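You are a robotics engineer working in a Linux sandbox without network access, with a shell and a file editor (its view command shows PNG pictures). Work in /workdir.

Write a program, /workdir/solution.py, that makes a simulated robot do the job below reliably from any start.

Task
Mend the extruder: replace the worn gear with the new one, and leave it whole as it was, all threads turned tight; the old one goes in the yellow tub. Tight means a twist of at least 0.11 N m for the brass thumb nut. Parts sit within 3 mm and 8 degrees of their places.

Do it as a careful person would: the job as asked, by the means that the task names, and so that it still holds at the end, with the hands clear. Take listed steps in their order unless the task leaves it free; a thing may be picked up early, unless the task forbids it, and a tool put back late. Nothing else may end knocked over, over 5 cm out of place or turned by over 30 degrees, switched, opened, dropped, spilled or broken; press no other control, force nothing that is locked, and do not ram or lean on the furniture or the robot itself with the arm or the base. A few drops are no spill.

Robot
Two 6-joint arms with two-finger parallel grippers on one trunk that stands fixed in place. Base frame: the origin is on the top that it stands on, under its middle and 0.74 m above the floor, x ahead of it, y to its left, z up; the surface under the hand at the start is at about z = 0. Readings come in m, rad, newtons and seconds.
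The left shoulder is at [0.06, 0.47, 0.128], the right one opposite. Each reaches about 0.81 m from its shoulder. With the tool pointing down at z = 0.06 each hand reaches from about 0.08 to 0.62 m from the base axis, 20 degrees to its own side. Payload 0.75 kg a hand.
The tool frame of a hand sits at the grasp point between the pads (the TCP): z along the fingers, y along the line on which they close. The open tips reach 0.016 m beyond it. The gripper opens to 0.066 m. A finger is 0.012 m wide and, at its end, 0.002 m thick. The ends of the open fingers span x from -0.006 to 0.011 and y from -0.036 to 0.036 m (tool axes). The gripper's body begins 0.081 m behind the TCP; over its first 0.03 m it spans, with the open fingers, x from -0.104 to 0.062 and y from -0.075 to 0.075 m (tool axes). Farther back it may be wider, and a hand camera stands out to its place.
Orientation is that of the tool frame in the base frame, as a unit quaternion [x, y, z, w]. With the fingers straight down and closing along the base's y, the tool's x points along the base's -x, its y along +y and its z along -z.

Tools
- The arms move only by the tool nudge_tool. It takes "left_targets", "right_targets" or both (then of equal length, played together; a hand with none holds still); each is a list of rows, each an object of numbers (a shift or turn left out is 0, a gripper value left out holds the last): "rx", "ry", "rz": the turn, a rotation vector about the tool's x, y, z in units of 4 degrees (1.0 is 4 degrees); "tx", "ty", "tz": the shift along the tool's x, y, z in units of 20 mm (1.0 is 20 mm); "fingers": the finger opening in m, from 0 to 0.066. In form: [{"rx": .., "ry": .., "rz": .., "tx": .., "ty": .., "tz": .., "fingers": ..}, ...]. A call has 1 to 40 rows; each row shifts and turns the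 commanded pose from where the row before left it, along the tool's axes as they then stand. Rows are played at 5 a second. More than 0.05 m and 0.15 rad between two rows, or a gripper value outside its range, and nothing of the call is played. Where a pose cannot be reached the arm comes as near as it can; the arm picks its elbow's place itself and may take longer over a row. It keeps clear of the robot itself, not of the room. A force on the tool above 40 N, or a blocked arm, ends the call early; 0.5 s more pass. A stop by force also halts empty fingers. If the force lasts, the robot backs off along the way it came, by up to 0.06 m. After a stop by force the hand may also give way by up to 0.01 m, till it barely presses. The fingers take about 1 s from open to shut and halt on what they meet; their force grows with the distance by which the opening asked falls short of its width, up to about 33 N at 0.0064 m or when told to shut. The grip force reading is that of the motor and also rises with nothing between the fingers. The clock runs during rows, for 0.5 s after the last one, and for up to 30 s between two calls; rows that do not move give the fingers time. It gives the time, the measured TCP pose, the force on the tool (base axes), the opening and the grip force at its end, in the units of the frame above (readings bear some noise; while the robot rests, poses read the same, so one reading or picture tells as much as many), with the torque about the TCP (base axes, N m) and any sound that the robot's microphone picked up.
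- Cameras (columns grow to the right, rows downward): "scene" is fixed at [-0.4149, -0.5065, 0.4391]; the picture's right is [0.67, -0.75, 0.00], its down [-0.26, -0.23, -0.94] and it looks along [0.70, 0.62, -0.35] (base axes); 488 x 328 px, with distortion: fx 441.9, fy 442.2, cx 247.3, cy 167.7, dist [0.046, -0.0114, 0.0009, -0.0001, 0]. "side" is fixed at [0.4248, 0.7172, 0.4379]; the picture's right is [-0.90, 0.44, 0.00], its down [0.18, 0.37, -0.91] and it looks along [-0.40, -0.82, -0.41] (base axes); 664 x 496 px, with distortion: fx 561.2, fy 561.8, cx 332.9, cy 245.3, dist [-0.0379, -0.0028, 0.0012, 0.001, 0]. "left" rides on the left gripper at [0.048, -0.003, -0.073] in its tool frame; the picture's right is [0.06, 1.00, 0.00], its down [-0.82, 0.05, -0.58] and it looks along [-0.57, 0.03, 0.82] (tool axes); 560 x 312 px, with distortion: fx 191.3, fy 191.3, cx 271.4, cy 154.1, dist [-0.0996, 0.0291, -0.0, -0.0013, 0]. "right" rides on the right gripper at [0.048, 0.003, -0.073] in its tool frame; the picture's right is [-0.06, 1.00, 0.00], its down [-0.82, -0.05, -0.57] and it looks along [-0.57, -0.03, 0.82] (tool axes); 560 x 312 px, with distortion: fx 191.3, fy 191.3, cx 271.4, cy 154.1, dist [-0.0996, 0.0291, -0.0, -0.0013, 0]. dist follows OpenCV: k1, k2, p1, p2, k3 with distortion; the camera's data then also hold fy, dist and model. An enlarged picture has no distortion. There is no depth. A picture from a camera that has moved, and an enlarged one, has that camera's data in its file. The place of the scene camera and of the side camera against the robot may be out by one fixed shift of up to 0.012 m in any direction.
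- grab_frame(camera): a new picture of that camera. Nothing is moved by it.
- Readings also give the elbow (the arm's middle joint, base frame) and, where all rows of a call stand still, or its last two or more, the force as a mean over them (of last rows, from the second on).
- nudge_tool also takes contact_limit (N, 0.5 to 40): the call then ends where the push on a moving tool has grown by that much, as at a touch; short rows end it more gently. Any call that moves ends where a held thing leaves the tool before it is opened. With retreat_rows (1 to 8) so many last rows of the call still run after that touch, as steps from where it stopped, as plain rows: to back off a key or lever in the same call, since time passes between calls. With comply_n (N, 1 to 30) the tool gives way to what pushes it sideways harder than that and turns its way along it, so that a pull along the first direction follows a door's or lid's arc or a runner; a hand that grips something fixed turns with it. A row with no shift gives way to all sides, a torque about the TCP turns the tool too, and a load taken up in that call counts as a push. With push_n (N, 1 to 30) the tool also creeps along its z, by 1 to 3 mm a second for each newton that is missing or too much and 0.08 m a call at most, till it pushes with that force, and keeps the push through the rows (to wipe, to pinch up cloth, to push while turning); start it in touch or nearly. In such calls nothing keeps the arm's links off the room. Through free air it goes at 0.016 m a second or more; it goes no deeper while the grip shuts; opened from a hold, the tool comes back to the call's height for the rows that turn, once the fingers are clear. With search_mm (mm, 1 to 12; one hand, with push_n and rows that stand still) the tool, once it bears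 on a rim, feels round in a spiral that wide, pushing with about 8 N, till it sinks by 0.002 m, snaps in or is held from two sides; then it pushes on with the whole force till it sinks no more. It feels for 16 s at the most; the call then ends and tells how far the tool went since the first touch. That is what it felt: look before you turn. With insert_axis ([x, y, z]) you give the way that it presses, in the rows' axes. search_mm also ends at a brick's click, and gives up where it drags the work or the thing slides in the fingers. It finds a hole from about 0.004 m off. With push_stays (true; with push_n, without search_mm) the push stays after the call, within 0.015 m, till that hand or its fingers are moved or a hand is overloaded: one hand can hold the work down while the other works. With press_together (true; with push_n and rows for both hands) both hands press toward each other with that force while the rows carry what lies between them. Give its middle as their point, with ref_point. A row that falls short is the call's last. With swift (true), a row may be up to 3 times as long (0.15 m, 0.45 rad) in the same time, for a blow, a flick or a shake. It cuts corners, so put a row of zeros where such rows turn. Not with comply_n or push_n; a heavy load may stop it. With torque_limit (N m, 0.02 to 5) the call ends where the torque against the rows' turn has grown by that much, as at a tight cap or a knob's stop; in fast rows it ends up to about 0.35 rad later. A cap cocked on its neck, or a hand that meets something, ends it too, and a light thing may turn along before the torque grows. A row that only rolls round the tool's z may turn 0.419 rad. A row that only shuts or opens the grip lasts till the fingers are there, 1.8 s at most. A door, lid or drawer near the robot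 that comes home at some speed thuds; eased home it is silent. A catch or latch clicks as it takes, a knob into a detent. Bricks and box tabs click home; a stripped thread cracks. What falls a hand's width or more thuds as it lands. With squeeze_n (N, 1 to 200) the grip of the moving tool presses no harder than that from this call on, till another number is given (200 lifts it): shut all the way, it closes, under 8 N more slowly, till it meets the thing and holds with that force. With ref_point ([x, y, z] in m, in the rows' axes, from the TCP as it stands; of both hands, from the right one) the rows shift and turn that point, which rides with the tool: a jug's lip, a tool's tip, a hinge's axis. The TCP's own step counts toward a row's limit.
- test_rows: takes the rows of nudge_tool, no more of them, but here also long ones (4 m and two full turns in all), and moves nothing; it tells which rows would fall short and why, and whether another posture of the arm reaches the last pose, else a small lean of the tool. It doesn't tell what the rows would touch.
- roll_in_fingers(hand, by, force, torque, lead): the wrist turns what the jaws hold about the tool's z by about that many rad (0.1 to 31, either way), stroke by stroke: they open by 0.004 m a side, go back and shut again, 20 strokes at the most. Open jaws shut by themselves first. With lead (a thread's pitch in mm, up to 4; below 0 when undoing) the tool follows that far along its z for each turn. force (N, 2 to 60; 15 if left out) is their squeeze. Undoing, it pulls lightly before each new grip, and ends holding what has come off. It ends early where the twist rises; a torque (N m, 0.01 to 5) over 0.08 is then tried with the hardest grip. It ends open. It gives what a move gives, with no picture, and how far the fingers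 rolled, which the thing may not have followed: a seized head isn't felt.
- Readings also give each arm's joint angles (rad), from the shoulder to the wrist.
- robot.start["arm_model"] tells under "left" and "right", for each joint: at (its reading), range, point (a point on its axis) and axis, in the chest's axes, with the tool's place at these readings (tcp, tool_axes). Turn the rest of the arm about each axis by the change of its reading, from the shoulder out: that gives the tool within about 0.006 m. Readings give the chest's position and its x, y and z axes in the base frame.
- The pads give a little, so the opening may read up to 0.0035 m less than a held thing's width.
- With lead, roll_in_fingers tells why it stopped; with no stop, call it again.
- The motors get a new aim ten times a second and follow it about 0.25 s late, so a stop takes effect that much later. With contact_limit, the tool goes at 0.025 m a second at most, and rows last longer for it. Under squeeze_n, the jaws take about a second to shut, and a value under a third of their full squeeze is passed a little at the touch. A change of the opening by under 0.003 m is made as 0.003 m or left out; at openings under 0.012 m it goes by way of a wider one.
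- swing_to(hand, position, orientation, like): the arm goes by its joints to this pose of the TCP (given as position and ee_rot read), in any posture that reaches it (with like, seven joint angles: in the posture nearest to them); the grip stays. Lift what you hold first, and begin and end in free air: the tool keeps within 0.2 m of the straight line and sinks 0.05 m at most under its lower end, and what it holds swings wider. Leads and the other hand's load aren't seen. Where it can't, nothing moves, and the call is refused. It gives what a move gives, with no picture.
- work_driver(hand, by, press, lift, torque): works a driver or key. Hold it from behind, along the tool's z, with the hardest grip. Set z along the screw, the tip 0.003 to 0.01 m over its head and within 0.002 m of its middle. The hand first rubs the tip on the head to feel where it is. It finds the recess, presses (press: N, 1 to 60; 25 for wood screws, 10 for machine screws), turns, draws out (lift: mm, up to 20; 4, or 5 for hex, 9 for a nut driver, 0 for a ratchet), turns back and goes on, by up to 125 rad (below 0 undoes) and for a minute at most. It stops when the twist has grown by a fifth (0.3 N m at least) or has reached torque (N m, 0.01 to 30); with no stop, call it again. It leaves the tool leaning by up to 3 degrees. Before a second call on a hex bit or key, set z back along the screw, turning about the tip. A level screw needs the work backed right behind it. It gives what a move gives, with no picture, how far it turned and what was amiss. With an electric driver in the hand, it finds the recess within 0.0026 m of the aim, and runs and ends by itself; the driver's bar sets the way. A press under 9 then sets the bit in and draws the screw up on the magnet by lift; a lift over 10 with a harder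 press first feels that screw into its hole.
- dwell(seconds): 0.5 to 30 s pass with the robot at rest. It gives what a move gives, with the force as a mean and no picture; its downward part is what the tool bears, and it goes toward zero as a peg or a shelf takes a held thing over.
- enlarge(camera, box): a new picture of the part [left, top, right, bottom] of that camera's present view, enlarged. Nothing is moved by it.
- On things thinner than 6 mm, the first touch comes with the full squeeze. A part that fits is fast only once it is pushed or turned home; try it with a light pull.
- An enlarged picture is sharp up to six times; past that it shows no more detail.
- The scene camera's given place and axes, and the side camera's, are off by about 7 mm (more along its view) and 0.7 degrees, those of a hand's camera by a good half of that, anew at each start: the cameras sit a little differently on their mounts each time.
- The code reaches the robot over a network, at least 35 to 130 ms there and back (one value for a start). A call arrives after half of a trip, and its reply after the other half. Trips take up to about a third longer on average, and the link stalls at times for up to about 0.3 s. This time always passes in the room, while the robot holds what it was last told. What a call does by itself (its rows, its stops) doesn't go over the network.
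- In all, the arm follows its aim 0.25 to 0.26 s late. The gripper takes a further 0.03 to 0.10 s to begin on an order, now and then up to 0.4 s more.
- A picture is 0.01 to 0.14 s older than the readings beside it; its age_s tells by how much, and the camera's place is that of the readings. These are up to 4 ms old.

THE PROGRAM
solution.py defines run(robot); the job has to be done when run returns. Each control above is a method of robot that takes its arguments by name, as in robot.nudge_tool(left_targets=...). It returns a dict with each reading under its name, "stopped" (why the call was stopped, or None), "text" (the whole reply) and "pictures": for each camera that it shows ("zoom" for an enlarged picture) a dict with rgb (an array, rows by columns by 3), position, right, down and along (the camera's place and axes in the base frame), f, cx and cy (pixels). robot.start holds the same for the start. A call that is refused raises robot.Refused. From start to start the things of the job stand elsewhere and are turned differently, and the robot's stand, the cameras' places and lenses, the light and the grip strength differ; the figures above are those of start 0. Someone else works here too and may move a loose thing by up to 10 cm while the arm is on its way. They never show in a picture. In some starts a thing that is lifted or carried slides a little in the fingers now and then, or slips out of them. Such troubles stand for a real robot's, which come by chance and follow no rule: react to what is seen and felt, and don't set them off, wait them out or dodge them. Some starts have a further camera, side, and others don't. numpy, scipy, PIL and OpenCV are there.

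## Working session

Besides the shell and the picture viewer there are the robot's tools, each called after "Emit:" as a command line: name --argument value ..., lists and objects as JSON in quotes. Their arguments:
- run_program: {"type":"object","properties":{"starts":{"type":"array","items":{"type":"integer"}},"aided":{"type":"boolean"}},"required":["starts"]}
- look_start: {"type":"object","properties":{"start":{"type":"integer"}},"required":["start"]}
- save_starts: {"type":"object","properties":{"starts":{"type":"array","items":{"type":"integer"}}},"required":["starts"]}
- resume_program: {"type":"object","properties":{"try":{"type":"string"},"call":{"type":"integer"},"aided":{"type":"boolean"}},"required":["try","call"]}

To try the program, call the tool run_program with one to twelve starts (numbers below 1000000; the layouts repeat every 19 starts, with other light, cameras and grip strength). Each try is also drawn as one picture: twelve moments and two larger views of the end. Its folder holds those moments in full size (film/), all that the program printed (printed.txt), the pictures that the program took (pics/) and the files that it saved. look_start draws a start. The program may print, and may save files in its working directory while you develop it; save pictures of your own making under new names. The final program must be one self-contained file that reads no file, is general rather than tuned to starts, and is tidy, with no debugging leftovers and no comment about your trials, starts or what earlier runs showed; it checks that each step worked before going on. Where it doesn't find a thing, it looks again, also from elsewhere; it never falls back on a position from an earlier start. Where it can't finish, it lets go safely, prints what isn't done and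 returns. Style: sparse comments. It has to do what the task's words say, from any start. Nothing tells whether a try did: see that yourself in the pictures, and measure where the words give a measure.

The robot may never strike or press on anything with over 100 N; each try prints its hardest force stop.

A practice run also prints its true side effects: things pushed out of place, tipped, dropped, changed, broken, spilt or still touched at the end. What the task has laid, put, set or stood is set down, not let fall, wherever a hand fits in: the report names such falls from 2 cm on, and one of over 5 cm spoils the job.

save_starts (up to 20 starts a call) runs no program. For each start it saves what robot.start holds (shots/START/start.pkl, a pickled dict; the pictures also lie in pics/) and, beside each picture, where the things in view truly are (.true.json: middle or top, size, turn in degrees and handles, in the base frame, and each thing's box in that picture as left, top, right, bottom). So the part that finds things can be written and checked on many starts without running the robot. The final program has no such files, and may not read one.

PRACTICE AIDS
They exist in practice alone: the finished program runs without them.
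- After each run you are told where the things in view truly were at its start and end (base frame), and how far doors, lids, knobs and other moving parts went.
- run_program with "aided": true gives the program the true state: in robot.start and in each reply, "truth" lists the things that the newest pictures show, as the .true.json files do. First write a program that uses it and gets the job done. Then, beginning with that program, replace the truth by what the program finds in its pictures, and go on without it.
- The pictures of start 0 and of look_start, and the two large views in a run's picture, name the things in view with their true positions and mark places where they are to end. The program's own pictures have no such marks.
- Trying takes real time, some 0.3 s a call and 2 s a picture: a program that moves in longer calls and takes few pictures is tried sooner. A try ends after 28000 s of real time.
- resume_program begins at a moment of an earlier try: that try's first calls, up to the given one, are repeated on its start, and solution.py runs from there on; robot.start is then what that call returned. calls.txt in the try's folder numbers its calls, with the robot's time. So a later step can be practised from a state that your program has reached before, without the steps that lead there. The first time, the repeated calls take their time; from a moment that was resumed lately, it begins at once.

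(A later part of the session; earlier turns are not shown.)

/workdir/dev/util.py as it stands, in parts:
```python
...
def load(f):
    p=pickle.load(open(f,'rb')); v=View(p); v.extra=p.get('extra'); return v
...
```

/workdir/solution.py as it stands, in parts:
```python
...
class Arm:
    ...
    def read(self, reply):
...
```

Emit:
run_program --starts '[136,137,138,139,140,141,142,143,144,145,146,147]' --aided false

```text
start 136: the program ran to its end; ended at 889 s after 654 calls; force stops 0; side effects: none; picture: runs/042_start136/film.png
truly, at the start (base frame, m): extruder motor middle [0.287, -0.065, 0.053], turned -71.0 degrees; idler lever middle [0.285, -0.082, 0.06], turned -71.0 degrees; aluminium spacer middle [0.268, -0.055, 0.06], turned -71.0 degrees; heat sink middle [0.287, -0.065, 0.076], turned -71.0 degrees; cooling fan middle [0.287, -0.065, 0.087], turned -71.0 degrees; fan guard middle [0.287, -0.065, 0.095], turned -71.0 degrees; new gear middle [0.247, 0.238, 0.012], turned -81.0 degrees; brass thumb nut middle [0.268, -0.055, 0.104], turned -71.0 degrees; brass thumb nut middle [0.307, -0.075, 0.104], turned -71.0 degrees; worn gear middle [0.287, -0.065, 0.06], turned -71.0 degrees; yellow tub top [0.334, -0.258, 0.004], turned -96.0 degrees; extruder leaflet middle [0.506, 0.057, 0.133], turned -84.0 degrees; yellow tub middle [0.334, -0.258, 0.015], turned -96.0 degrees; spare part dish middle [0.247, 0.238, 0.006], turned -81.0 degrees; teal t-shirt middle [0.407, -0.552, 0.048], its own corners (two of the hem, then the upper outer ends) [[0.313, -0.561, 0.007], [0.417, -0.534, 0.006], [0.326, -0.682, 0.016], [0.338, -0.493, 0.005]], the middle of its top edge [0.517, -0.585, 0.009], 12% lying open; wash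 basket middle [0.415, -0.575, 0.043], turned -90.0 degrees
truly, at the end (base frame, m): extruder motor middle [0.287, -0.065, 0.053], turned -71.0 degrees; idler lever middle [0.285, -0.082, 0.06], turned -71.0 degrees; aluminium spacer middle [0.268, -0.055, 0.06], turned -71.0 degrees; heat sink middle [0.287, -0.065, 0.076], turned -71.0 degrees; cooling fan middle [0.288, -0.066, 0.087], turned -71.0 degrees; fan guard middle [0.287, -0.065, 0.095], turned -71.0 degrees; new gear middle [0.287, -0.065, 0.06], turned -54.0 degrees; brass thumb nut middle [0.268, -0.056, 0.104], turned -99.0 degrees; brass thumb nut middle [0.307, -0.075, 0.104], turned -65.0 degrees; worn gear middle [0.336, -0.256, 0.012], turned -176.0 degrees; yellow tub top [0.334, -0.257, 0.004], turned -96.0 degrees; spare part dish middle [0.247, 0.238, 0.006], turned -81.0 degrees; yellow tub middle [0.334, -0.257, 0.015], turned -96.0 degrees; teal t-shirt middle [0.407, -0.552, 0.048], its own corners (two of the hem, then the upper outer ends) [[0.313, -0.561, 0.007], [0.417, -0.534, 0.006], [0.326, -0.682, 0.016], [0.338, -0.493, 0.005]], the middle of its top edge [0.517, -0.585, 0.009], 12% lying open; wash basket middle [0.415, -0.575, 0.043], turned -90.0 degrees

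start 137: the program ran to its end; ended at 1058 s after 808 calls; force stops 0; side effects: none; picture: runs/042_start137/film.png
truly, at the start (base frame, m): extruder motor middle [0.214, -0.04, 0.053], turned -102.0 degrees; idler lever middle [0.203, -0.053, 0.06], turned -102.0 degrees; aluminium spacer middle [0.202, -0.021, 0.06], turned -102.0 degrees; heat sink middle [0.214, -0.04, 0.076], turned -102.0 degrees; cooling fan middle [0.214, -0.04, 0.087], turned -102.0 degrees; fan guard middle [0.214, -0.04, 0.095], turned -102.0 degrees; new gear middle [0.289, 0.274, 0.012], turned -80.0 degrees; brass thumb nut middle [0.202, -0.021, 0.104], turned -102.0 degrees; brass thumb nut middle [0.226, -0.058, 0.104], turned -102.0 degrees; worn gear middle [0.214, -0.04, 0.06], turned -102.0 degrees; yellow tub top [0.245, -0.247, 0.004], turned -95.0 degrees; yellow tub middle [0.245, -0.247, 0.015], turned -95.0 degrees; extruder leaflet middle [0.49, -0.031, 0.133], turned -88.0 degrees; spare part dish middle [0.289, 0.274, 0.006], turned -80.0 degrees; teal t-shirt middle [0.407, -0.552, 0.048], its own corners (two of the hem, then the upper outer ends) [[0.313, -0.56, 0.007], [0.418, -0.533, 0.006], [0.327, -0.681, 0.016], [0.338, -0.493, 0.005]], the middle of its top edge [0.518, -0.585, 0.009], 12% lying open
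truly, at the end (base frame, m): extruder motor middle [0.214, -0.04, 0.053], turned -103.0 degrees; idler lever middle [0.203, -0.054, 0.06], turned -103.0 degrees; aluminium spacer middle [0.203, -0.021, 0.06], turned -103.0 degrees; heat sink middle [0.215, -0.04, 0.076], turned -103.0 degrees; cooling fan middle [0.214, -0.04, 0.087], turned -103.0 degrees; fan guard middle [0.214, -0.04, 0.095], turned -103.0 degrees; new gear middle [0.214, -0.04, 0.06], turned -115.0 degrees; brass thumb nut middle [0.203, -0.022, 0.104], turned -164.0 degrees; brass thumb nut middle [0.226, -0.059, 0.104], turned -165.0 degrees; worn gear middle [0.246, -0.242, 0.012], turned -162.0 degrees; yellow tub top [0.246, -0.245, 0.004], turned -95.0 degrees; yellow tub middle [0.246, -0.245, 0.015], turned -95.0 degrees; spare part dish middle [0.289, 0.274, 0.006], turned -80.0 degrees; teal t-shirt middle [0.407, -0.552, 0.048], its own corners (two of the hem, then the upper outer ends) [[0.313, -0.56, 0.007], [0.418, -0.533, 0.006], [0.327, -0.681, 0.016], [0.338, -0.493, 0.005]], the middle of its top edge [0.518, -0.585, 0.009], 12% lying open; wash basket middle [0.415, -0.575, 0.043], turned -90.0 degrees

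start 138: the program ran to its end; ended at 927 s after 670 calls; force stops 0; side effects: none; picture: runs/042_start138/film.png
truly, at the start (base frame, m): extruder motor middle [0.25, -0.054, 0.053], turned -102.0 degrees; idler lever middle [0.239, -0.067, 0.06], turned -102.0 degrees; aluminium spacer middle [0.238, -0.035, 0.06], turned -102.0 degrees; heat sink middle [0.25, -0.054, 0.076], turned -102.0 degrees; cooling fan middle [0.25, -0.054, 0.087], turned -102.0 degrees; fan guard middle [0.25, -0.054, 0.095], turned -102.0 degrees; new gear middle [0.128, 0.19, 0.012], turned -123.0 degrees; brass thumb nut middle [0.238, -0.035, 0.104], turned -102.0 degrees; brass thumb nut middle [0.262, -0.072, 0.104], turned -102.0 degrees; worn gear middle [0.25, -0.054, 0.06], turned -102.0 degrees; yellow tub top [0.225, -0.266, 0.004], turned -111.0 degrees; extruder leaflet middle [0.43, 0.005, 0.133], turned -90.0 degrees; yellow tub middle [0.225, -0.266, 0.015], turned -111.0 degrees; spare part dish middle [0.128, 0.19, 0.006], turned -123.0 degrees; teal t-shirt middle [0.307, -0.552, 0.048], its own corners (two of the hem, then the upper outer ends) [[0.213, -0.561, 0.007], [0.318, -0.533, 0.006], [0.227, -0.681, 0.016], [0.238, -0.493, 0.005]], the middle of its top edge [0.418, -0.585, 0.009], 12% lying open; wash basket middle [0.315, -0.575, 0.043], turned -90.0 degrees
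truly, at the end (base frame, m): extruder motor middle [0.252, -0.057, 0.053], turned -106.0 degrees; idler lever middle [0.241, -0.07, 0.06], turned -106.0 degrees; aluminium spacer middle [0.241, -0.038, 0.06], turned -106.0 degrees; heat sink middle [0.252, -0.057, 0.076], turned -106.0 degrees; cooling fan middle [0.252, -0.057, 0.087], turned -106.0 degrees; fan guard middle [0.252, -0.057, 0.095], turned -106.0 degrees; new gear middle [0.252, -0.058, 0.06], turned -104.0 degrees; brass thumb nut middle [0.241, -0.038, 0.104], turned -153.0 degrees; brass thumb nut middle [0.263, -0.077, 0.104], turned -145.0 degrees; worn gear middle [0.226, -0.26, 0.012], turned -163.0 degrees; yellow tub top [0.225, -0.266, 0.004], turned -111.0 degrees; yellow tub middle [0.225, -0.266, 0.015], turned -111.0 degrees; teal t-shirt middle [0.307, -0.552, 0.048], its own corners (two of the hem, then the upper outer ends) [[0.213, -0.561, 0.007], [0.318, -0.533, 0.006], [0.227, -0.681, 0.016], [0.238, -0.493, 0.005]], the middle of its top edge [0.418, -0.585, 0.009], 12% lying open; wash basket middle [0.315, -0.575, 0.043], turned -90.0 degrees; spare part dish middle [0.128, 0.19, 0.006], turned -123.0 degrees

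start 139: the program ran to its end; ended at 997 s after 729 calls; force stops 0; side effects: none; picture: runs/042_start139/film.png
truly, at the start (base frame, m): extruder motor middle [0.211, 0.017, 0.053], turned -101.0 degrees; idler lever middle [0.2, 0.004, 0.06], turned -101.0 degrees; aluminium spacer middle [0.199, 0.036, 0.06], turned -101.0 degrees; heat sink middle [0.211, 0.017, 0.076], turned -101.0 degrees; cooling fan middle [0.211, 0.017, 0.087], turned -101.0 degrees; fan guard middle [0.211, 0.017, 0.095], turned -101.0 degrees; new gear middle [0.162, 0.193, 0.012], turned -73.0 degrees; brass thumb nut middle [0.199, 0.036, 0.104], turned -101.0 degrees; brass thumb nut middle [0.223, -0.001, 0.104], turned -101.0 degrees; yellow tub top [0.203, -0.288, 0.004], turned -64.0 degrees; extruder leaflet middle [0.446, -0.059, 0.133], turned -96.0 degrees; yellow tub middle [0.203, -0.288, 0.015], turned -64.0 degrees; spare part dish middle [0.162, 0.193, 0.006], turned -73.0 degrees
truly, at the end (base frame, m): extruder motor middle [0.211, 0.017, 0.053], turned -101.0 degrees; idler lever middle [0.201, 0.004, 0.06], turned -102.0 degrees; aluminium spacer middle [0.199, 0.036, 0.06], turned -102.0 degrees; heat sink middle [0.211, 0.018, 0.076], turned -101.0 degrees; cooling fan middle [0.211, 0.018, 0.087], turned -102.0 degrees; fan guard middle [0.211, 0.018, 0.095], turned -102.0 degrees; new gear middle [0.211, 0.017, 0.06], turned -69.0 degrees; brass thumb nut middle [0.199, 0.036, 0.104], turned 164.0 degrees; brass thumb nut middle [0.223, -0.001, 0.104], turned 158.0 degrees; worn gear middle [0.205, -0.283, 0.012], turned -160.0 degrees; yellow tub top [0.204, -0.287, 0.004], turned -64.0 degrees; yellow tub middle [0.204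, -0.287, 0.015], turned -64.0 degrees; teal t-shirt middle [0.357, -0.552, 0.048], its own corners (two of the hem, then the upper outer ends) [[0.263, -0.561, 0.007], [0.367, -0.534, 0.006], [0.276, -0.682, 0.016], [0.288, -0.493, 0.005]], the middle of its top edge [0.467, -0.585, 0.009], 12% lying open; spare part dish middle [0.162, 0.193, 0.006], turned -73.0 degrees; wash basket middle [0.365, -0.575, 0.043], turned -90.0 degrees

start 140: the program ran to its end; ended at 960 s after 685 calls; force stops 0; side effects: none; picture: runs/042_start140/film.png
truly, at the start (base frame, m): extruder motor middle [0.206, 0.009, 0.053], turned -80.0 degrees; idler lever middle [0.201, -0.008, 0.06], turned -80.0 degrees; aluminium spacer middle [0.188, 0.022, 0.06], turned -80.0 degrees; heat sink middle [0.206, 0.009, 0.076], turned -80.0 degrees; cooling fan middle [0.206, 0.009, 0.087], turned -80.0 degrees; fan guard middle [0.206, 0.009, 0.095], turned -80.0 degrees; new gear middle [0.219, 0.229, 0.012], turned -123.0 degrees; brass thumb nut middle [0.188, 0.022, 0.104], turned -80.0 degrees; brass thumb nut middle [0.224, -0.003, 0.104], turned -80.0 degrees; worn gear middle [0.206, 0.009, 0.06], turned -80.0 degrees; yellow tub top [0.24, -0.193, 0.004], turned -87.0 degrees; yellow tub middle [0.24, -0.193, 0.015], turned -87.0 degrees; spare part dish middle [0.219, 0.229, 0.006], turned -123.0 degrees; extruder leaflet middle [0.5, -0.042, 0.133], turned -87.0 degrees; teal t-shirt middle [0.407, -0.502, 0.048], its own corners (two of the hem, then the upper outer ends) [[0.313, -0.511, 0.007], [0.417, -0.484, 0.006], [0.326, -0.632, 0.016], [0.338, -0.443, 0.005]], the middle of its top edge [0.517, -0.535, 0.009], 12% lying open; wash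 basket middle [0.415, -0.525, 0.043], turned -90.0 degrees
truly, at the end (base frame, m): extruder motor middle [0.206, 0.009, 0.053], turned -80.0 degrees; idler lever middle [0.201, -0.007, 0.06], turned -80.0 degrees; aluminium spacer middle [0.188, 0.022, 0.06], turned -80.0 degrees; heat sink middle [0.206, 0.009, 0.076], turned -79.0 degrees; cooling fan middle [0.206, 0.009, 0.087], turned -80.0 degrees; fan guard middle [0.205, 0.009, 0.095], turned -80.0 degrees; new gear middle [0.206, 0.009, 0.06], turned -104.0 degrees; brass thumb nut middle [0.188, 0.022, 0.104], turned -137.0 degrees; brass thumb nut middle [0.224, -0.003, 0.104], turned -140.0 degrees; worn gear middle [0.242, -0.191, 0.012], turned -160.0 degrees; yellow tub top [0.24, -0.193, 0.004], turned -87.0 degrees; spare part dish middle [0.219, 0.229, 0.006], turned -123.0 degrees; teal t-shirt middle [0.407, -0.502, 0.048], its own corners (two of the hem, then the upper outer ends) [[0.313, -0.511, 0.007], [0.417, -0.484, 0.006], [0.326, -0.632, 0.016], [0.338, -0.443, 0.005]], the middle of its top edge [0.517, -0.535, 0.009], 12% lying open; yellow tub middle [0.24, -0.193, 0.015], turned -87.0 degrees; wash basket middle [0.415, -0.525, 0.043], turned -90.0 degrees

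start 141: the program ran to its end; ended at 964 s after 711 calls; force stops 0; side effects: none; picture: runs/042_start141/film.png
truly, at the start (base frame, m): extruder motor middle [0.142, -0.092, 0.053], turned -136.0 degrees; idler lever middle [0.125, -0.097, 0.06], turned -136.0 degrees; aluminium spacer middle [0.142, -0.07, 0.06], turned -136.0 degrees; heat sink middle [0.142, -0.092, 0.076], turned -136.0 degrees; cooling fan middle [0.142, -0.092, 0.087], turned -136.0 degrees; fan guard middle [0.142, -0.092, 0.095], turned -136.0 degrees; new gear middle [0.123, 0.233, 0.012], turned -98.0 degrees; brass thumb nut middle [0.142, -0.07, 0.104], turned -136.0 degrees; brass thumb nut middle [0.141, -0.114, 0.104], turned -136.0 degrees; teal t-shirt middle [0.307, -0.602, 0.048], its own corners (two of the hem, then the upper outer ends) [[0.213, -0.611, 0.007], [0.318, -0.583, 0.006], [0.227, -0.732, 0.016], [0.238, -0.543, 0.005]], the middle of its top edge [0.418, -0.635, 0.009], 12% lying open; wash basket middle [0.315, -0.625, 0.043], turned -90.0 degrees; yellow tub middle [0.14, -0.29, 0.015], turned -68.0 degrees; extruder leaflet middle [0.391, -0.142, 0.133], turned -100.0 degrees
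truly, at the end (base frame, m): extruder motor middle [0.142, -0.092, 0.053], turned -136.0 degrees; idler lever middle [0.126, -0.097, 0.06], turned -136.0 degrees; aluminium spacer middle [0.142, -0.07, 0.06], turned -136.0 degrees; heat sink middle [0.143, -0.092, 0.076], turned -136.0 degrees; cooling fan middle [0.142, -0.093, 0.087], turned -136.0 degrees; fan guard middle [0.142, -0.092, 0.095], turned -136.0 degrees; new gear middle [0.142, -0.092, 0.06], turned -118.0 degrees; brass thumb nut middle [0.142, -0.07, 0.104], turned 124.0 degrees; brass thumb nut middle [0.142, -0.114, 0.104], turned 144.0 degrees; yellow tub middle [0.14, -0.29, 0.015], turned -68.0 degrees; spare part dish middle [0.123, 0.233, 0.006], turned -98.0 degrees; teal t-shirt middle [0.307, -0.602, 0.048], its own corners (two of the hem, then the upper outer ends) [[0.213, -0.611, 0.007], [0.318, -0.583, 0.006], [0.227, -0.732, 0.016], [0.238, -0.543, 0.005]], the middle of its top edge [0.418, -0.635, 0.009], 12% lying open; wash basket middle [0.315, -0.625, 0.043], turned -90.0 degrees; extruder leaflet middle [0.391, -0.142, 0.133], turned -100.0 degrees

start 142: the program ran to its end; ended at 840 s after 602 calls; force stops 0; side effects: none; picture: runs/042_start142/film.png
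truly, at the start (base frame, m): extruder motor middle [0.195, 0.066, 0.053], turned -123.0 degrees; idler lever middle [0.18, 0.057, 0.06], turned -123.0 degrees; aluminium spacer middle [0.19, 0.087, 0.06], turned -123.0 degrees; heat sink middle [0.195, 0.066, 0.076], turned -123.0 degrees; cooling fan middle [0.195, 0.066, 0.087], turned -123.0 degrees; fan guard middle [0.195, 0.066, 0.095], turned -123.0 degrees; new gear middle [0.188, 0.273, 0.012], turned -79.0 degrees; brass thumb nut middle [0.19, 0.087, 0.104], turned -123.0 degrees; brass thumb nut middle [0.2, 0.044, 0.104], turned -123.0 degrees; worn gear middle [0.195, 0.066, 0.06], turned -123.0 degrees; extruder leaflet middle [0.392, 0.04, 0.133], turned -89.0 degrees; spare part dish middle [0.188, 0.273, 0.006], turned -79.0 degrees; yellow tub middle [0.178, -0.26, 0.015], turned -103.0 degrees
truly, at the end (base frame, m): extruder motor middle [0.195, 0.066, 0.053], turned -123.0 degrees; idler lever middle [0.18, 0.057, 0.06], turned -123.0 degrees; aluminium spacer middle [0.19, 0.087, 0.06], turned -123.0 degrees; heat sink middle [0.195, 0.066, 0.076], turned -123.0 degrees; cooling fan middle [0.195, 0.065, 0.087], turned -123.0 degrees; fan guard middle [0.195, 0.066, 0.095], turned -123.0 degrees; new gear middle [0.195, 0.066, 0.06], turned -105.0 degrees; brass thumb nut middle [0.19, 0.087, 0.104], turned 46.0 degrees; brass thumb nut middle [0.2, 0.044, 0.104], turned -150.0 degrees; worn gear middle [0.178, -0.255, 0.012], turned -147.0 degrees; teal t-shirt middle [0.307, -0.552, 0.048], its own corners (two of the hem, then the upper outer ends) [[0.213, -0.561, 0.007], [0.317, -0.534, 0.006], [0.226, -0.682, 0.016], [0.238, -0.493, 0.005]], the middle of its top edge [0.417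, -0.585, 0.009], 12% lying open; yellow tub middle [0.178, -0.259, 0.015], turned -103.0 degrees; spare part dish middle [0.188, 0.273, 0.006], turned -79.0 degrees; wash basket middle [0.315, -0.575, 0.043], turned -90.0 degrees; extruder leaflet middle [0.392, 0.04, 0.133], turned -89.0 degrees

start 143: the program ran to its end; ended at 884 s after 668 calls; force stops 0; side effects: none; picture: runs/042_start143/film.png
truly, at the start (base frame, m): extruder motor middle [0.206, 0.101, 0.053], turned -94.0 degrees; idler lever middle [0.198, 0.086, 0.06], turned -94.0 degrees; aluminium spacer middle [0.192, 0.118, 0.06], turned -94.0 degrees; heat sink middle [0.207, 0.101, 0.076], turned -94.0 degrees; cooling fan middle [0.207, 0.101, 0.087], turned -94.0 degrees; fan guard middle [0.207, 0.101, 0.095], turned -94.0 degrees; new gear middle [0.333, 0.263, 0.012], turned -105.0 degrees; brass thumb nut middle [0.192, 0.118, 0.104], turned -94.0 degrees; brass thumb nut middle [0.221, 0.085, 0.104], turned -94.0 degrees; worn gear middle [0.207, 0.101, 0.06], turned -94.0 degrees; yellow tub top [0.256, -0.229, 0.004], turned -51.0 degrees; teal t-shirt middle [0.407, -0.552, 0.048], its own corners (two of the hem, then the upper outer ends) [[0.313, -0.561, 0.007], [0.417, -0.534, 0.006], [0.326, -0.682, 0.016], [0.338, -0.493, 0.005]], the middle of its top edge [0.517, -0.585, 0.009], 12% lying open; wash basket middle [0.415, -0.575, 0.043], turned -90.0 degrees; spare part dish middle [0.333, 0.263, 0.006], turned -105.0 degrees; yellow tub middle [0.256, -0.229, 0.015], turned -51.0 degrees; extruder leaflet middle [0.509, -0.059, 0.133], turned -96.0 degrees
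truly, at the end (base frame, m): extruder motor middle [0.206, 0.101, 0.053], turned -94.0 degrees; idler lever middle [0.198, 0.086, 0.06], turned -94.0 degrees; aluminium spacer middle [0.192, 0.118, 0.06], turned -94.0 degrees; heat sink middle [0.206, 0.101, 0.076], turned -94.0 degrees; cooling fan middle [0.207, 0.101, 0.087], turned -94.0 degrees; fan guard middle [0.207, 0.101, 0.095], turned -94.0 degrees; new gear middle [0.206, 0.101, 0.06], turned -136.0 degrees; brass thumb nut middle [0.192, 0.118, 0.104], turned -136.0 degrees; brass thumb nut middle [0.221, 0.085, 0.104], turned -177.0 degrees; worn gear middle [0.258, -0.228, 0.012], turned -161.0 degrees; yellow tub top [0.257, -0.228, 0.004], turned -51.0 degrees; yellow tub middle [0.257, -0.228, 0.015], turned -51.0 degrees; spare part dish middle [0.333, 0.263, 0.006], turned -105.0 degrees; teal t-shirt middle [0.407, -0.552, 0.048], its own corners (two of the hem, then the upper outer ends) [[0.313, -0.561, 0.007], [0.417, -0.534, 0.006], [0.326, -0.682, 0.016], [0.338, -0.493, 0.005]], the middle of its top edge [0.517, -0.585, 0.009], 12% lying open; wash basket middle [0.415, -0.575, 0.043], turned -90.0 degrees

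start 144: the program ran to its end; ended at 836 s after 608 calls; force stops 0; side effects: none; picture: runs/042_start144/film.png
truly, at the start (base frame, m): extruder motor middle [0.165, -0.022, 0.053], turned -130.0 degrees; idler lever middle [0.15, -0.029, 0.06], turned -130.0 degrees; aluminium spacer middle [0.163, 0.0, 0.06], turned -130.0 degrees; heat sink middle [0.165, -0.022, 0.076], turned -130.0 degrees; cooling fan middle [0.165, -0.022, 0.087], turned -130.0 degrees; fan guard middle [0.165, -0.022, 0.095], turned -130.0 degrees; new gear middle [0.299, 0.299, 0.012], turned -64.0 degrees; brass thumb nut middle [0.163, 0.0, 0.104], turned -130.0 degrees; brass thumb nut middle [0.167, -0.044, 0.104], turned -130.0 degrees; worn gear middle [0.165, -0.022, 0.06], turned -130.0 degrees; yellow tub top [0.287, -0.234, 0.004], turned -106.0 degrees; yellow tub middle [0.287, -0.234, 0.015], turned -106.0 degrees; extruder leaflet middle [0.498, -0.073, 0.133], turned -90.0 degrees; spare part dish middle [0.299, 0.299, 0.006], turned -64.0 degrees
truly, at the end (base frame, m): extruder motor middle [0.165, -0.022, 0.053], turned -130.0 degrees; idler lever middle [0.149, -0.029, 0.06], turned -130.0 degrees; aluminium spacer middle [0.163, 0.0, 0.06], turned -130.0 degrees; heat sink middle [0.165, -0.023, 0.076], turned -129.0 degrees; cooling fan middle [0.165, -0.022, 0.087], turned -130.0 degrees; fan guard middle [0.165, -0.022, 0.095], turned -130.0 degrees; new gear middle [0.165, -0.022, 0.06], turned -127.0 degrees; brass thumb nut middle [0.163, -0.001, 0.104], turned 140.0 degrees; brass thumb nut middle [0.167, -0.044, 0.104], turned 156.0 degrees; worn gear middle [0.288, -0.233, 0.012], turned -167.0 degrees; yellow tub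 top [0.287, -0.234, 0.004], turned -106.0 degrees; spare part dish middle [0.299, 0.299, 0.006], turned -64.0 degrees; yellow tub middle [0.287, -0.234, 0.015], turned -106.0 degrees; teal t-shirt middle [0.407, -0.552, 0.048], its own corners (two of the hem, then the upper outer ends) [[0.313, -0.561, 0.007], [0.417, -0.534, 0.006], [0.326, -0.682, 0.016], [0.338, -0.493, 0.005]], the middle of its top edge [0.517, -0.585, 0.009], 12% lying open; wash basket middle [0.415, -0.575, 0.043], turned -90.0 degrees

start 145: the program ran to its end; ended at 855 s after 638 calls; force stops 0; side effects: none; picture: runs/042_start145/film.png
truly, at the start (base frame, m): extruder motor middle [0.139, -0.086, 0.053], turned -84.0 degrees; idler lever middle [0.133, -0.102, 0.06], turned -84.0 degrees; aluminium spacer middle [0.122, -0.072, 0.06], turned -84.0 degrees; heat sink middle [0.139, -0.086, 0.076], turned -84.0 degrees; cooling fan middle [0.139, -0.086, 0.087], turned -84.0 degrees; fan guard middle [0.139, -0.086, 0.095], turned -84.0 degrees; new gear middle [0.223, 0.251, 0.012], turned -110.0 degrees; brass thumb nut middle [0.122, -0.072, 0.104], turned -84.0 degrees; brass thumb nut middle [0.156, -0.1, 0.104], turned -84.0 degrees; yellow tub top [0.253, -0.291, 0.004], turned -97.0 degrees; teal t-shirt middle [0.407, -0.552, 0.048], its own corners (two of the hem, then the upper outer ends) [[0.313, -0.561, 0.007], [0.417, -0.534, 0.006], [0.326, -0.682, 0.016], [0.338, -0.493, 0.005]], the middle of its top edge [0.517, -0.585, 0.009], 12% lying open; wash basket middle [0.415, -0.575, 0.043], turned -90.0 degrees; yellow tub middle [0.253, -0.291, 0.015], turned -97.0 degrees; spare part dish middle [0.223, 0.251, 0.006], turned -110.0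 degrees
truly, at the end (base frame, m): extruder motor middle [0.139, -0.086, 0.053], turned -85.0 degrees; idler lever middle [0.133, -0.102, 0.06], turned -85.0 degrees; aluminium spacer middle [0.122, -0.072, 0.06], turned -85.0 degrees; heat sink middle [0.139, -0.086, 0.076], turned -85.0 degrees; cooling fan middle [0.139, -0.086, 0.087], turned -85.0 degrees; fan guard middle [0.139, -0.086, 0.095], turned -85.0 degrees; new gear middle [0.139, -0.086, 0.06], turned -82.0 degrees; brass thumb nut middle [0.122, -0.072, 0.104], turned -175.0 degrees; brass thumb nut middle [0.156, -0.1, 0.104], turned -136.0 degrees; worn gear middle [0.254, -0.287, 0.012], turned -172.0 degrees; yellow tub top [0.253, -0.29, 0.004], turned -97.0 degrees; yellow tub middle [0.253, -0.29, 0.015], turned -97.0 degrees; spare part dish middle [0.223, 0.251, 0.006], turned -110.0 degrees; teal t-shirt middle [0.407, -0.552, 0.048], its own corners (two of the hem, then the upper outer ends) [[0.313, -0.561, 0.007], [0.417, -0.534, 0.006], [0.326, -0.682, 0.016], [0.338, -0.493, 0.005]], the middle of its top edge [0.517, -0.585, 0.009], 12% lying open; wash basket middle [0.415, -0.575, 0.043], turned -90.0 degrees

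start 146: the program ran to its end; ended at 809 s after 614 calls; force stops 0; side effects: none; picture: runs/042_start146/film.png
truly, at the start (base frame, m): extruder motor middle [0.123, 0.114, 0.053], turned -92.0 degrees; idler lever middle [0.115, 0.099, 0.06], turned -92.0 degrees; aluminium spacer middle [0.108, 0.13, 0.06], turned -92.0 degrees; heat sink middle [0.123, 0.114, 0.076], turned -92.0 degrees; cooling fan middle [0.123, 0.114, 0.087], turned -92.0 degrees; fan guard middle [0.123, 0.114, 0.095], turned -92.0 degrees; new gear middle [0.212, 0.288, 0.012], turned -86.0 degrees; brass thumb nut middle [0.108, 0.13, 0.104], turned -92.0 degrees; brass thumb nut middle [0.138, 0.098, 0.104], turned -92.0 degrees; worn gear middle [0.123, 0.114, 0.06], turned -92.0 degrees; teal t-shirt middle [0.357, -0.502, 0.048], its own corners (two of the hem, then the upper outer ends) [[0.263, -0.511, 0.007], [0.367, -0.484, 0.006], [0.276, -0.632, 0.016], [0.288, -0.443, 0.005]], the middle of its top edge [0.467, -0.535, 0.009], 12% lying open; wash basket middle [0.365, -0.525, 0.043], turned -90.0 degrees; spare part dish middle [0.212, 0.288, 0.006], turned -86.0 degrees; yellow tub middle [0.256, -0.253, 0.015], turned -87.0 degrees; extruder leaflet middle [0.454, 0.056, 0.133], turned -89.0 degrees
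truly, at the end (base frame, m): extruder motor middle [0.125, 0.115, 0.053], turned -90.0 degrees; idler lever middle [0.117, 0.1, 0.06], turned -90.0 degrees; aluminium spacer middle [0.109, 0.131, 0.06], turned -90.0 degrees; heat sink middle [0.125, 0.115, 0.076], turned -91.0 degrees; cooling fan middle [0.124, 0.115, 0.087], turned -90.0 degrees; fan guard middle [0.124, 0.115, 0.095], turned -90.0 degrees; new gear middle [0.125, 0.115, 0.06], turned -87.0 degrees; brass thumb nut middle [0.109, 0.131, 0.104], turned -176.0 degrees; brass thumb nut middle [0.14, 0.1, 0.104], turned -165.0 degrees; worn gear middle [0.257, -0.251, 0.012], turned -121.0 degrees; yellow tub top [0.256, -0.253, 0.004], turned -87.0 degrees; teal t-shirt middle [0.357, -0.502, 0.048], its own corners (two of the hem, then the upper outer ends) [[0.263, -0.511, 0.007], [0.367, -0.484, 0.006], [0.276, -0.632, 0.016], [0.288, -0.443, 0.005]], the middle of its top edge [0.467, -0.535, 0.009], 12% lying open; spare part dish middle [0.212, 0.288, 0.006], turned -86.0 degrees; yellow tub middle [0.256, -0.253, 0.015], turned -87.0 degrees; wash basket middle [0.365, -0.525, 0.043], turned -90.0 degrees

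start 147: the program ran to its end; ended at 937 s after 665 calls; force stops 0; side effects: none; picture: runs/042_start147/film.png
truly, at the start (base frame, m): extruder motor middle [0.178, 0.064, 0.053], turned -135.0 degrees; idler lever middle [0.162, 0.059, 0.06], turned -135.0 degrees; aluminium spacer middle [0.178, 0.086, 0.06], turned -135.0 degrees; heat sink middle [0.178, 0.064, 0.076], turned -135.0 degrees; cooling fan middle [0.178, 0.064, 0.087], turned -135.0 degrees; fan guard middle [0.178, 0.064, 0.095], turned -135.0 degrees; new gear middle [0.243, 0.247, 0.012], turned -64.0 degrees; brass thumb nut middle [0.178, 0.086, 0.104], turned -135.0 degrees; brass thumb nut middle [0.178, 0.042, 0.104], turned -135.0 degrees; worn gear middle [0.178, 0.064, 0.06], turned -135.0 degrees; yellow tub top [0.228, -0.255, 0.004], turned -116.0 degrees; extruder leaflet middle [0.457, -0.056, 0.133], turned -95.0 degrees; spare part dish middle [0.243, 0.247, 0.006], turned -64.0 degrees; yellow tub middle [0.228, -0.255, 0.015], turned -116.0 degrees
truly, at the end (base frame, m): extruder motor middle [0.177, 0.065, 0.053], turned -136.0 degrees; idler lever middle [0.161, 0.059, 0.06], turned -137.0 degrees; aluminium spacer middle [0.178, 0.086, 0.06], turned -136.0 degrees; heat sink middle [0.178, 0.065, 0.076], turned -136.0 degrees; cooling fan middle [0.177, 0.065, 0.087], turned -137.0 degrees; fan guard middle [0.177, 0.065, 0.095], turned -137.0 degrees; new gear middle [0.177, 0.065, 0.06], turned -118.0 degrees; brass thumb nut middle [0.177, 0.087, 0.104], turned 105.0 degrees; brass thumb nut middle [0.176, 0.043, 0.104], turned 107.0 degrees; worn gear middle [0.228, -0.251, 0.012], turned -140.0 degrees; yellow tub top [0.228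, -0.254, 0.004], turned -116.0 degrees; yellow tub middle [0.228, -0.254, 0.015], turned -116.0 degrees; spare part dish middle [0.243, 0.247, 0.006], turned -64.0 degrees; teal t-shirt middle [0.357, -0.552, 0.048], its own corners (two of the hem, then the upper outer ends) [[0.263, -0.561, 0.007], [0.367, -0.534, 0.006], [0.276, -0.682, 0.016], [0.288, -0.493, 0.005]], the middle of its top edge [0.467, -0.585, 0.009], 12% lying open; wash basket middle [0.365, -0.575, 0.043], turned -90.0 degrees
```

```bash
cd /workdir && for d in runs/042_*; do echo "$d printed=$(wc -c < $d/printed.txt) swings: $(grep swing_to $d/calls.txt | awk '{print $1}' | tr '\n' ' ')"; done; cat dev/diag2.py; tail -12 runs/042_start142/calls.txt; ls runs/042_start141/pics | tail -5
```

```text
runs/042_start136 printed=0 swings: 1 2 
runs/042_start137 printed=0 swings: 1 2 
runs/042_start138 printed=0 swings: 1 2 
runs/042_start139 printed=0 swings: 1 2 
runs/042_start140 printed=0 swings: 1 2 373 
runs/042_start141 printed=0 swings: 1 2 
runs/042_start142 printed=0 swings: 1 2 
runs/042_start143 printed=0 swings: 1 2 
runs/042_start144 printed=0 swings: 1 2 
runs/042_start145 printed=0 swings: 1 2 
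runs/042_start146 printed=0 swings: 1 2 
runs/042_start147 printed=0 swings: 1 2 
def run(robot):
    for side in ("left", "right"):
        robot.start["pictures"][side] = robot.grab_frame(camera=side)["pictures"][side]
    job = Job(robot)
    job.survey()
    arm = job.nearest(job.stand)
    def yaws():
        r = robot.grab_frame(camera=arm.side)
        return [t['yaw'] for t in r['truth'] if 'centre' in t and t['name'] in ('brass thumb nut', 'extruder motor')]
    for nut in job.nuts:
        job.above_nut(arm, nut)
        idle = []
        arm.send(arm.rest_rows() + arm.roll_rows(-40 - arm.roll))
        for _ in range(6):
            arm.send(arm.roll_rows(5)); idle.append(-arm.twist)
        print('free', np.round(idle, 3))
        job.wind(arm, nut, -10)
        print('gripped', yaws(), round(arm.roll, 1))
        out = []
        for k in range(9):
            arm.send(arm.roll_rows(1.5))
            out.append('%.1f:%.3f%s' % (arm.roll, -arm.twist - np.median(idle), yaws()))
        print(' '.join(out))
        job.release(arm)
        arm.move(shift(z=20) @ arm.tool, step=8)
591 828.2 s nudge_tool
592 829.0 s nudge_tool
593 829.8 s nudge_tool
594 830.6 s nudge_tool
595 831.5 s nudge_tool
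596 832.7 s nudge_tool
597 833.9 s nudge_tool
598 834.0 s enlarge
599 834.1 s enlarge
600 835.2 s nudge_tool
601 838.6 s nudge_tool
602 839.5 s nudge_tool
732_zoom.png
763_zoom.json
763_zoom.png
764_zoom.json
764_zoom.png
```

View /workdir/runs/042_start141/film.png

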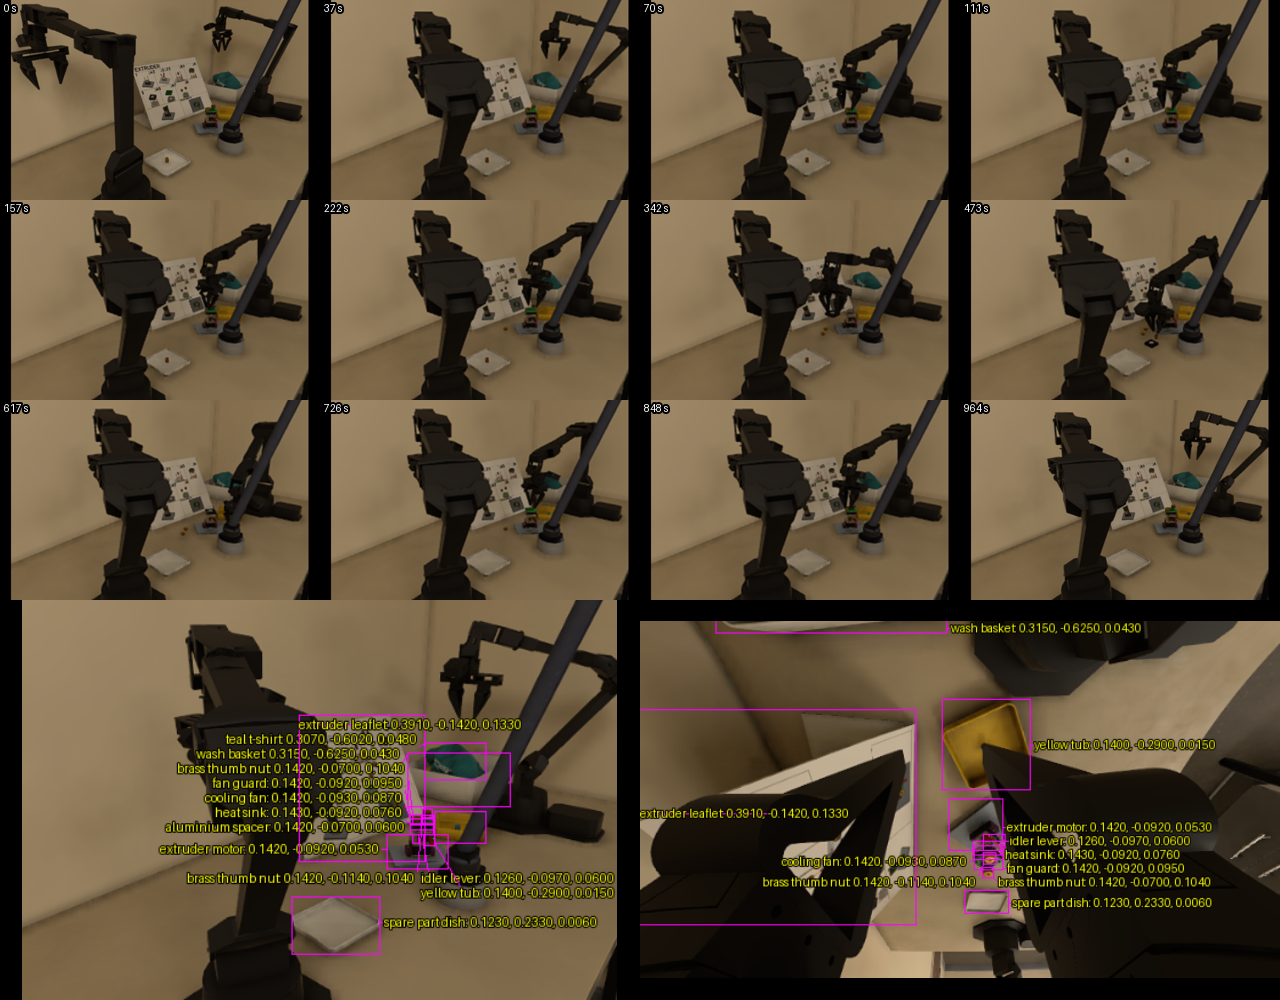

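```bash
cd /workdir && cat dev/sheet.py; python3 - <<'E'
import json,glob,cv2,numpy as np,os
fs=sorted(glob.glob('runs/042_start141/pics/*_zoom.json'))
ims=[]
for f in fs:
    j=json.load(open(f)); p=np.array(j['position']); a=np.array(j['along']); hit=p-a*p[2]/a[2]
    if np.linalg.norm(hit[:2]-(0.14,-0.29))<0.05:
        im=cv2.imread(f.replace('.json','.png')); im=cv2.resize(im,(420,236)); cv2.putText(im,'141 '+os.path.basename(f)[:3],(5,20),0,.6,(0,255,0),2); ims.append(im)
ims=ims[-3:]
print(len(ims))
fs=sorted(glob.glob('runs/042_start140/pics/*_zoom.png'))
print([os.path.basename(f)[:3] for f in fs if 395<int(os.path.basename(f)[:3])<470])
cv2.imwrite('pics/a.png',np.hstack(ims))
E
sed -n '362,385p' runs/042_start140/calls.txt
```

```text
import sys,glob,cv2,numpy as np
run,cols,w=sys.argv[1],int(sys.argv[2]),int(sys.argv[3]); lo,hi=int(sys.argv[4]),int(sys.argv[5])
ims=[]
for f in sorted(glob.glob(f'/workdir/runs/{run}/pics/*zoom.png'),key=lambda f:int(f.split('/')[-1].split('_')[0])):
    n=int(f.split('/')[-1].split('_')[0])
    if lo<=n<=hi:
        im=cv2.resize(cv2.imread(f),(w,int(w*312/560)),interpolation=cv2.INTER_AREA); im=(255*(im/255.)**.75).astype(np.uint8); cv2.putText(im,str(n),(3,14),0,.5,(0,255,255)); ims.append(im)
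while len(ims)%cols: ims.append(ims[0]*0)
cv2.imwrite('/workdir/pics/m.png',np.vstack([np.hstack(ims[i:i+cols]) for i in range(0,len(ims),cols)]))
2
['398', '401', '402', '407', '409', '415', '422', '423', '424', '426', '427', '428', '430', '431', '432', '434', '435', '441', '443', '449', '453', '459', '465', '467']
362 529.9 s enlarge
363 531.8 s nudge_tool
364 531.9 s enlarge
365 533.5 s nudge_tool
366 535.0 s nudge_tool
367 536.2 s nudge_tool
368 538.1 s nudge_tool
369 539.5 s nudge_tool
370 539.6 s enlarge
371 542.7 s nudge_tool
372 544.8 s nudge_tool
373 545.6 s swing_to
374 547.4 s nudge_tool
375 548.5 s nudge_tool
376 548.6 s enlarge
377 548.7 s enlarge
378 548.9 s enlarge
379 554.8 s nudge_tool
380 554.9 s enlarge
381 555.1 s enlarge
382 555.2 s enlarge
383 562.1 s nudge_tool
384 562.3 s enlarge
385 562.4 s enlarge
```

View /workdir/pics/a.png

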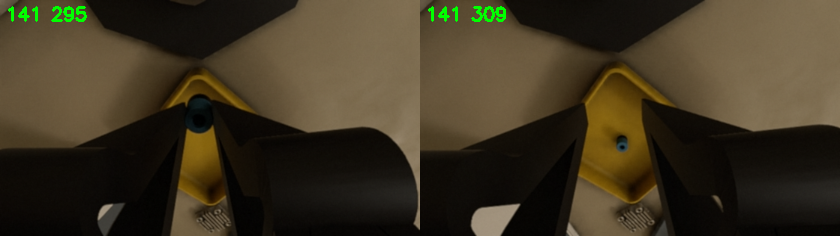

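```bash
cd /workdir && python3 dev/sheet.py 042_start140 4 320 385 445 && cat src/*.py dev/diag2.py > solution.py && python3 -c "exec(open('solution.py').read())"
```

```text
(no output)
```

View /workdir/pics/m.png

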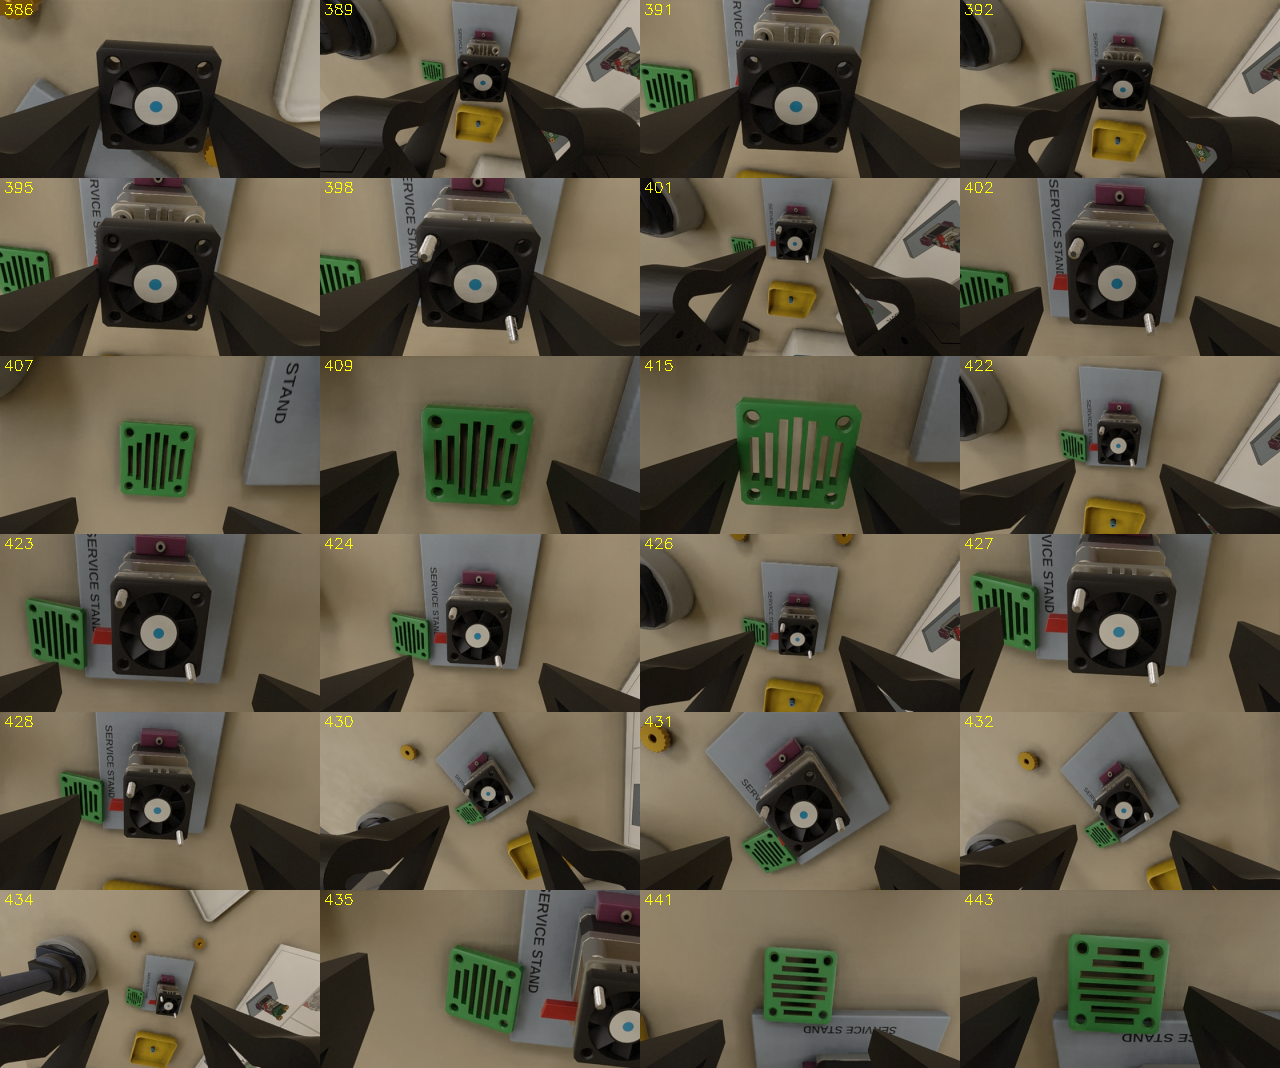

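Emit:
resume_program --try "042_start142" --call 602 --aided true

```text
start 142: the program ran to its end; ended at 950 s after 128 calls; force stops 0; side effects: none; picture: runs/043_start142/film.png
truly, at the start (base frame, m): extruder motor middle [0.195, 0.066, 0.053], turned -123.0 degrees; idler lever middle [0.18, 0.057, 0.06], turned -123.0 degrees; aluminium spacer middle [0.19, 0.087, 0.06], turned -123.0 degrees; heat sink middle [0.195, 0.066, 0.076], turned -123.0 degrees; cooling fan middle [0.195, 0.066, 0.087], turned -123.0 degrees; fan guard middle [0.195, 0.066, 0.095], turned -123.0 degrees; new gear middle [0.188, 0.273, 0.012], turned -79.0 degrees; brass thumb nut middle [0.19, 0.087, 0.104], turned -123.0 degrees; brass thumb nut middle [0.2, 0.044, 0.104], turned -123.0 degrees; worn gear middle [0.195, 0.066, 0.06], turned -123.0 degrees; extruder leaflet middle [0.392, 0.04, 0.133], turned -89.0 degrees; spare part dish middle [0.188, 0.273, 0.006], turned -79.0 degrees; yellow tub middle [0.178, -0.26, 0.015], turned -103.0 degrees
truly, at the end (base frame, m): extruder motor middle [0.195, 0.066, 0.053], turned -123.0 degrees; idler lever middle [0.18, 0.057, 0.06], turned -123.0 degrees; aluminium spacer middle [0.19, 0.087, 0.06], turned -123.0 degrees; heat sink middle [0.195, 0.066, 0.076], turned -123.0 degrees; cooling fan middle [0.195, 0.065, 0.087], turned -123.0 degrees; fan guard middle [0.195, 0.066, 0.095], turned -123.0 degrees; new gear middle [0.195, 0.066, 0.06], turned -105.0 degrees; brass thumb nut middle [0.19, 0.087, 0.104], turned 38.0 degrees; brass thumb nut middle [0.2, 0.044, 0.104], turned -152.0 degrees; worn gear middle [0.178, -0.255, 0.012], turned -147.0 degrees; yellow tub top [0.178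, -0.259, 0.004], turned -103.0 degrees; extruder leaflet middle [0.392, 0.04, 0.133], turned -89.0 degrees; spare part dish middle [0.188, 0.273, 0.006], turned -79.0 degrees; teal t-shirt middle [0.307, -0.552, 0.048], its own corners (two of the hem, then the upper outer ends) [[0.213, -0.561, 0.007], [0.317, -0.534, 0.006], [0.226, -0.682, 0.016], [0.238, -0.493, 0.005]], the middle of its top edge [0.417, -0.585, 0.009], 12% lying open; yellow tub middle [0.178, -0.259, 0.015], turned -103.0 degrees; wash basket middle [0.315, -0.575, 0.043], turned -90.0 degrees
free [0.108 0.127 0.13  0.109 0.142 0.107]
gripped [-123.0, 46.0, -150.0] -10.5
-9.9:0.231[-123.0, 45.0, -150.0] -8.2:0.231[-123.0, 44.0, -150.0] -6.8:0.261[-123.0, 42.0, -150.0] -5.2:0.290[-123.0, 41.0, -150.0] -3.9:0.271[-123.0, 40.0, -150.0] -2.1:0.240[-123.0, 40.0, -150.0] -0.9:0.230[-123.0, 39.0, -150.0] 0.7:0.250[-123.0, 39.0, -150.0] 2.6:0.069[-123.0, 39.0, -150.0]
free [0.15  0.142 0.063 0.111 0.142 0.109]
gripped [-123.0, 38.0, -150.0] -9.7
-9.0:0.195[-123.0, 38.0, -150.0] -7.6:0.144[-123.0, 38.0, -151.0] -6.0:0.205[-123.0, 38.0, -151.0] -4.5:0.113[-123.0, 38.0, -151.0] -2.9:0.144[-123.0, 38.0, -151.0] -1.4:0.134[-123.0, 38.0, -152.0] 0.0:0.174[-123.0, 38.0, -152.0] 1.5:0.206[-123.0, 38.0, -152.0] 2.8:0.185[-123.0, 38.0, -152.0]
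```

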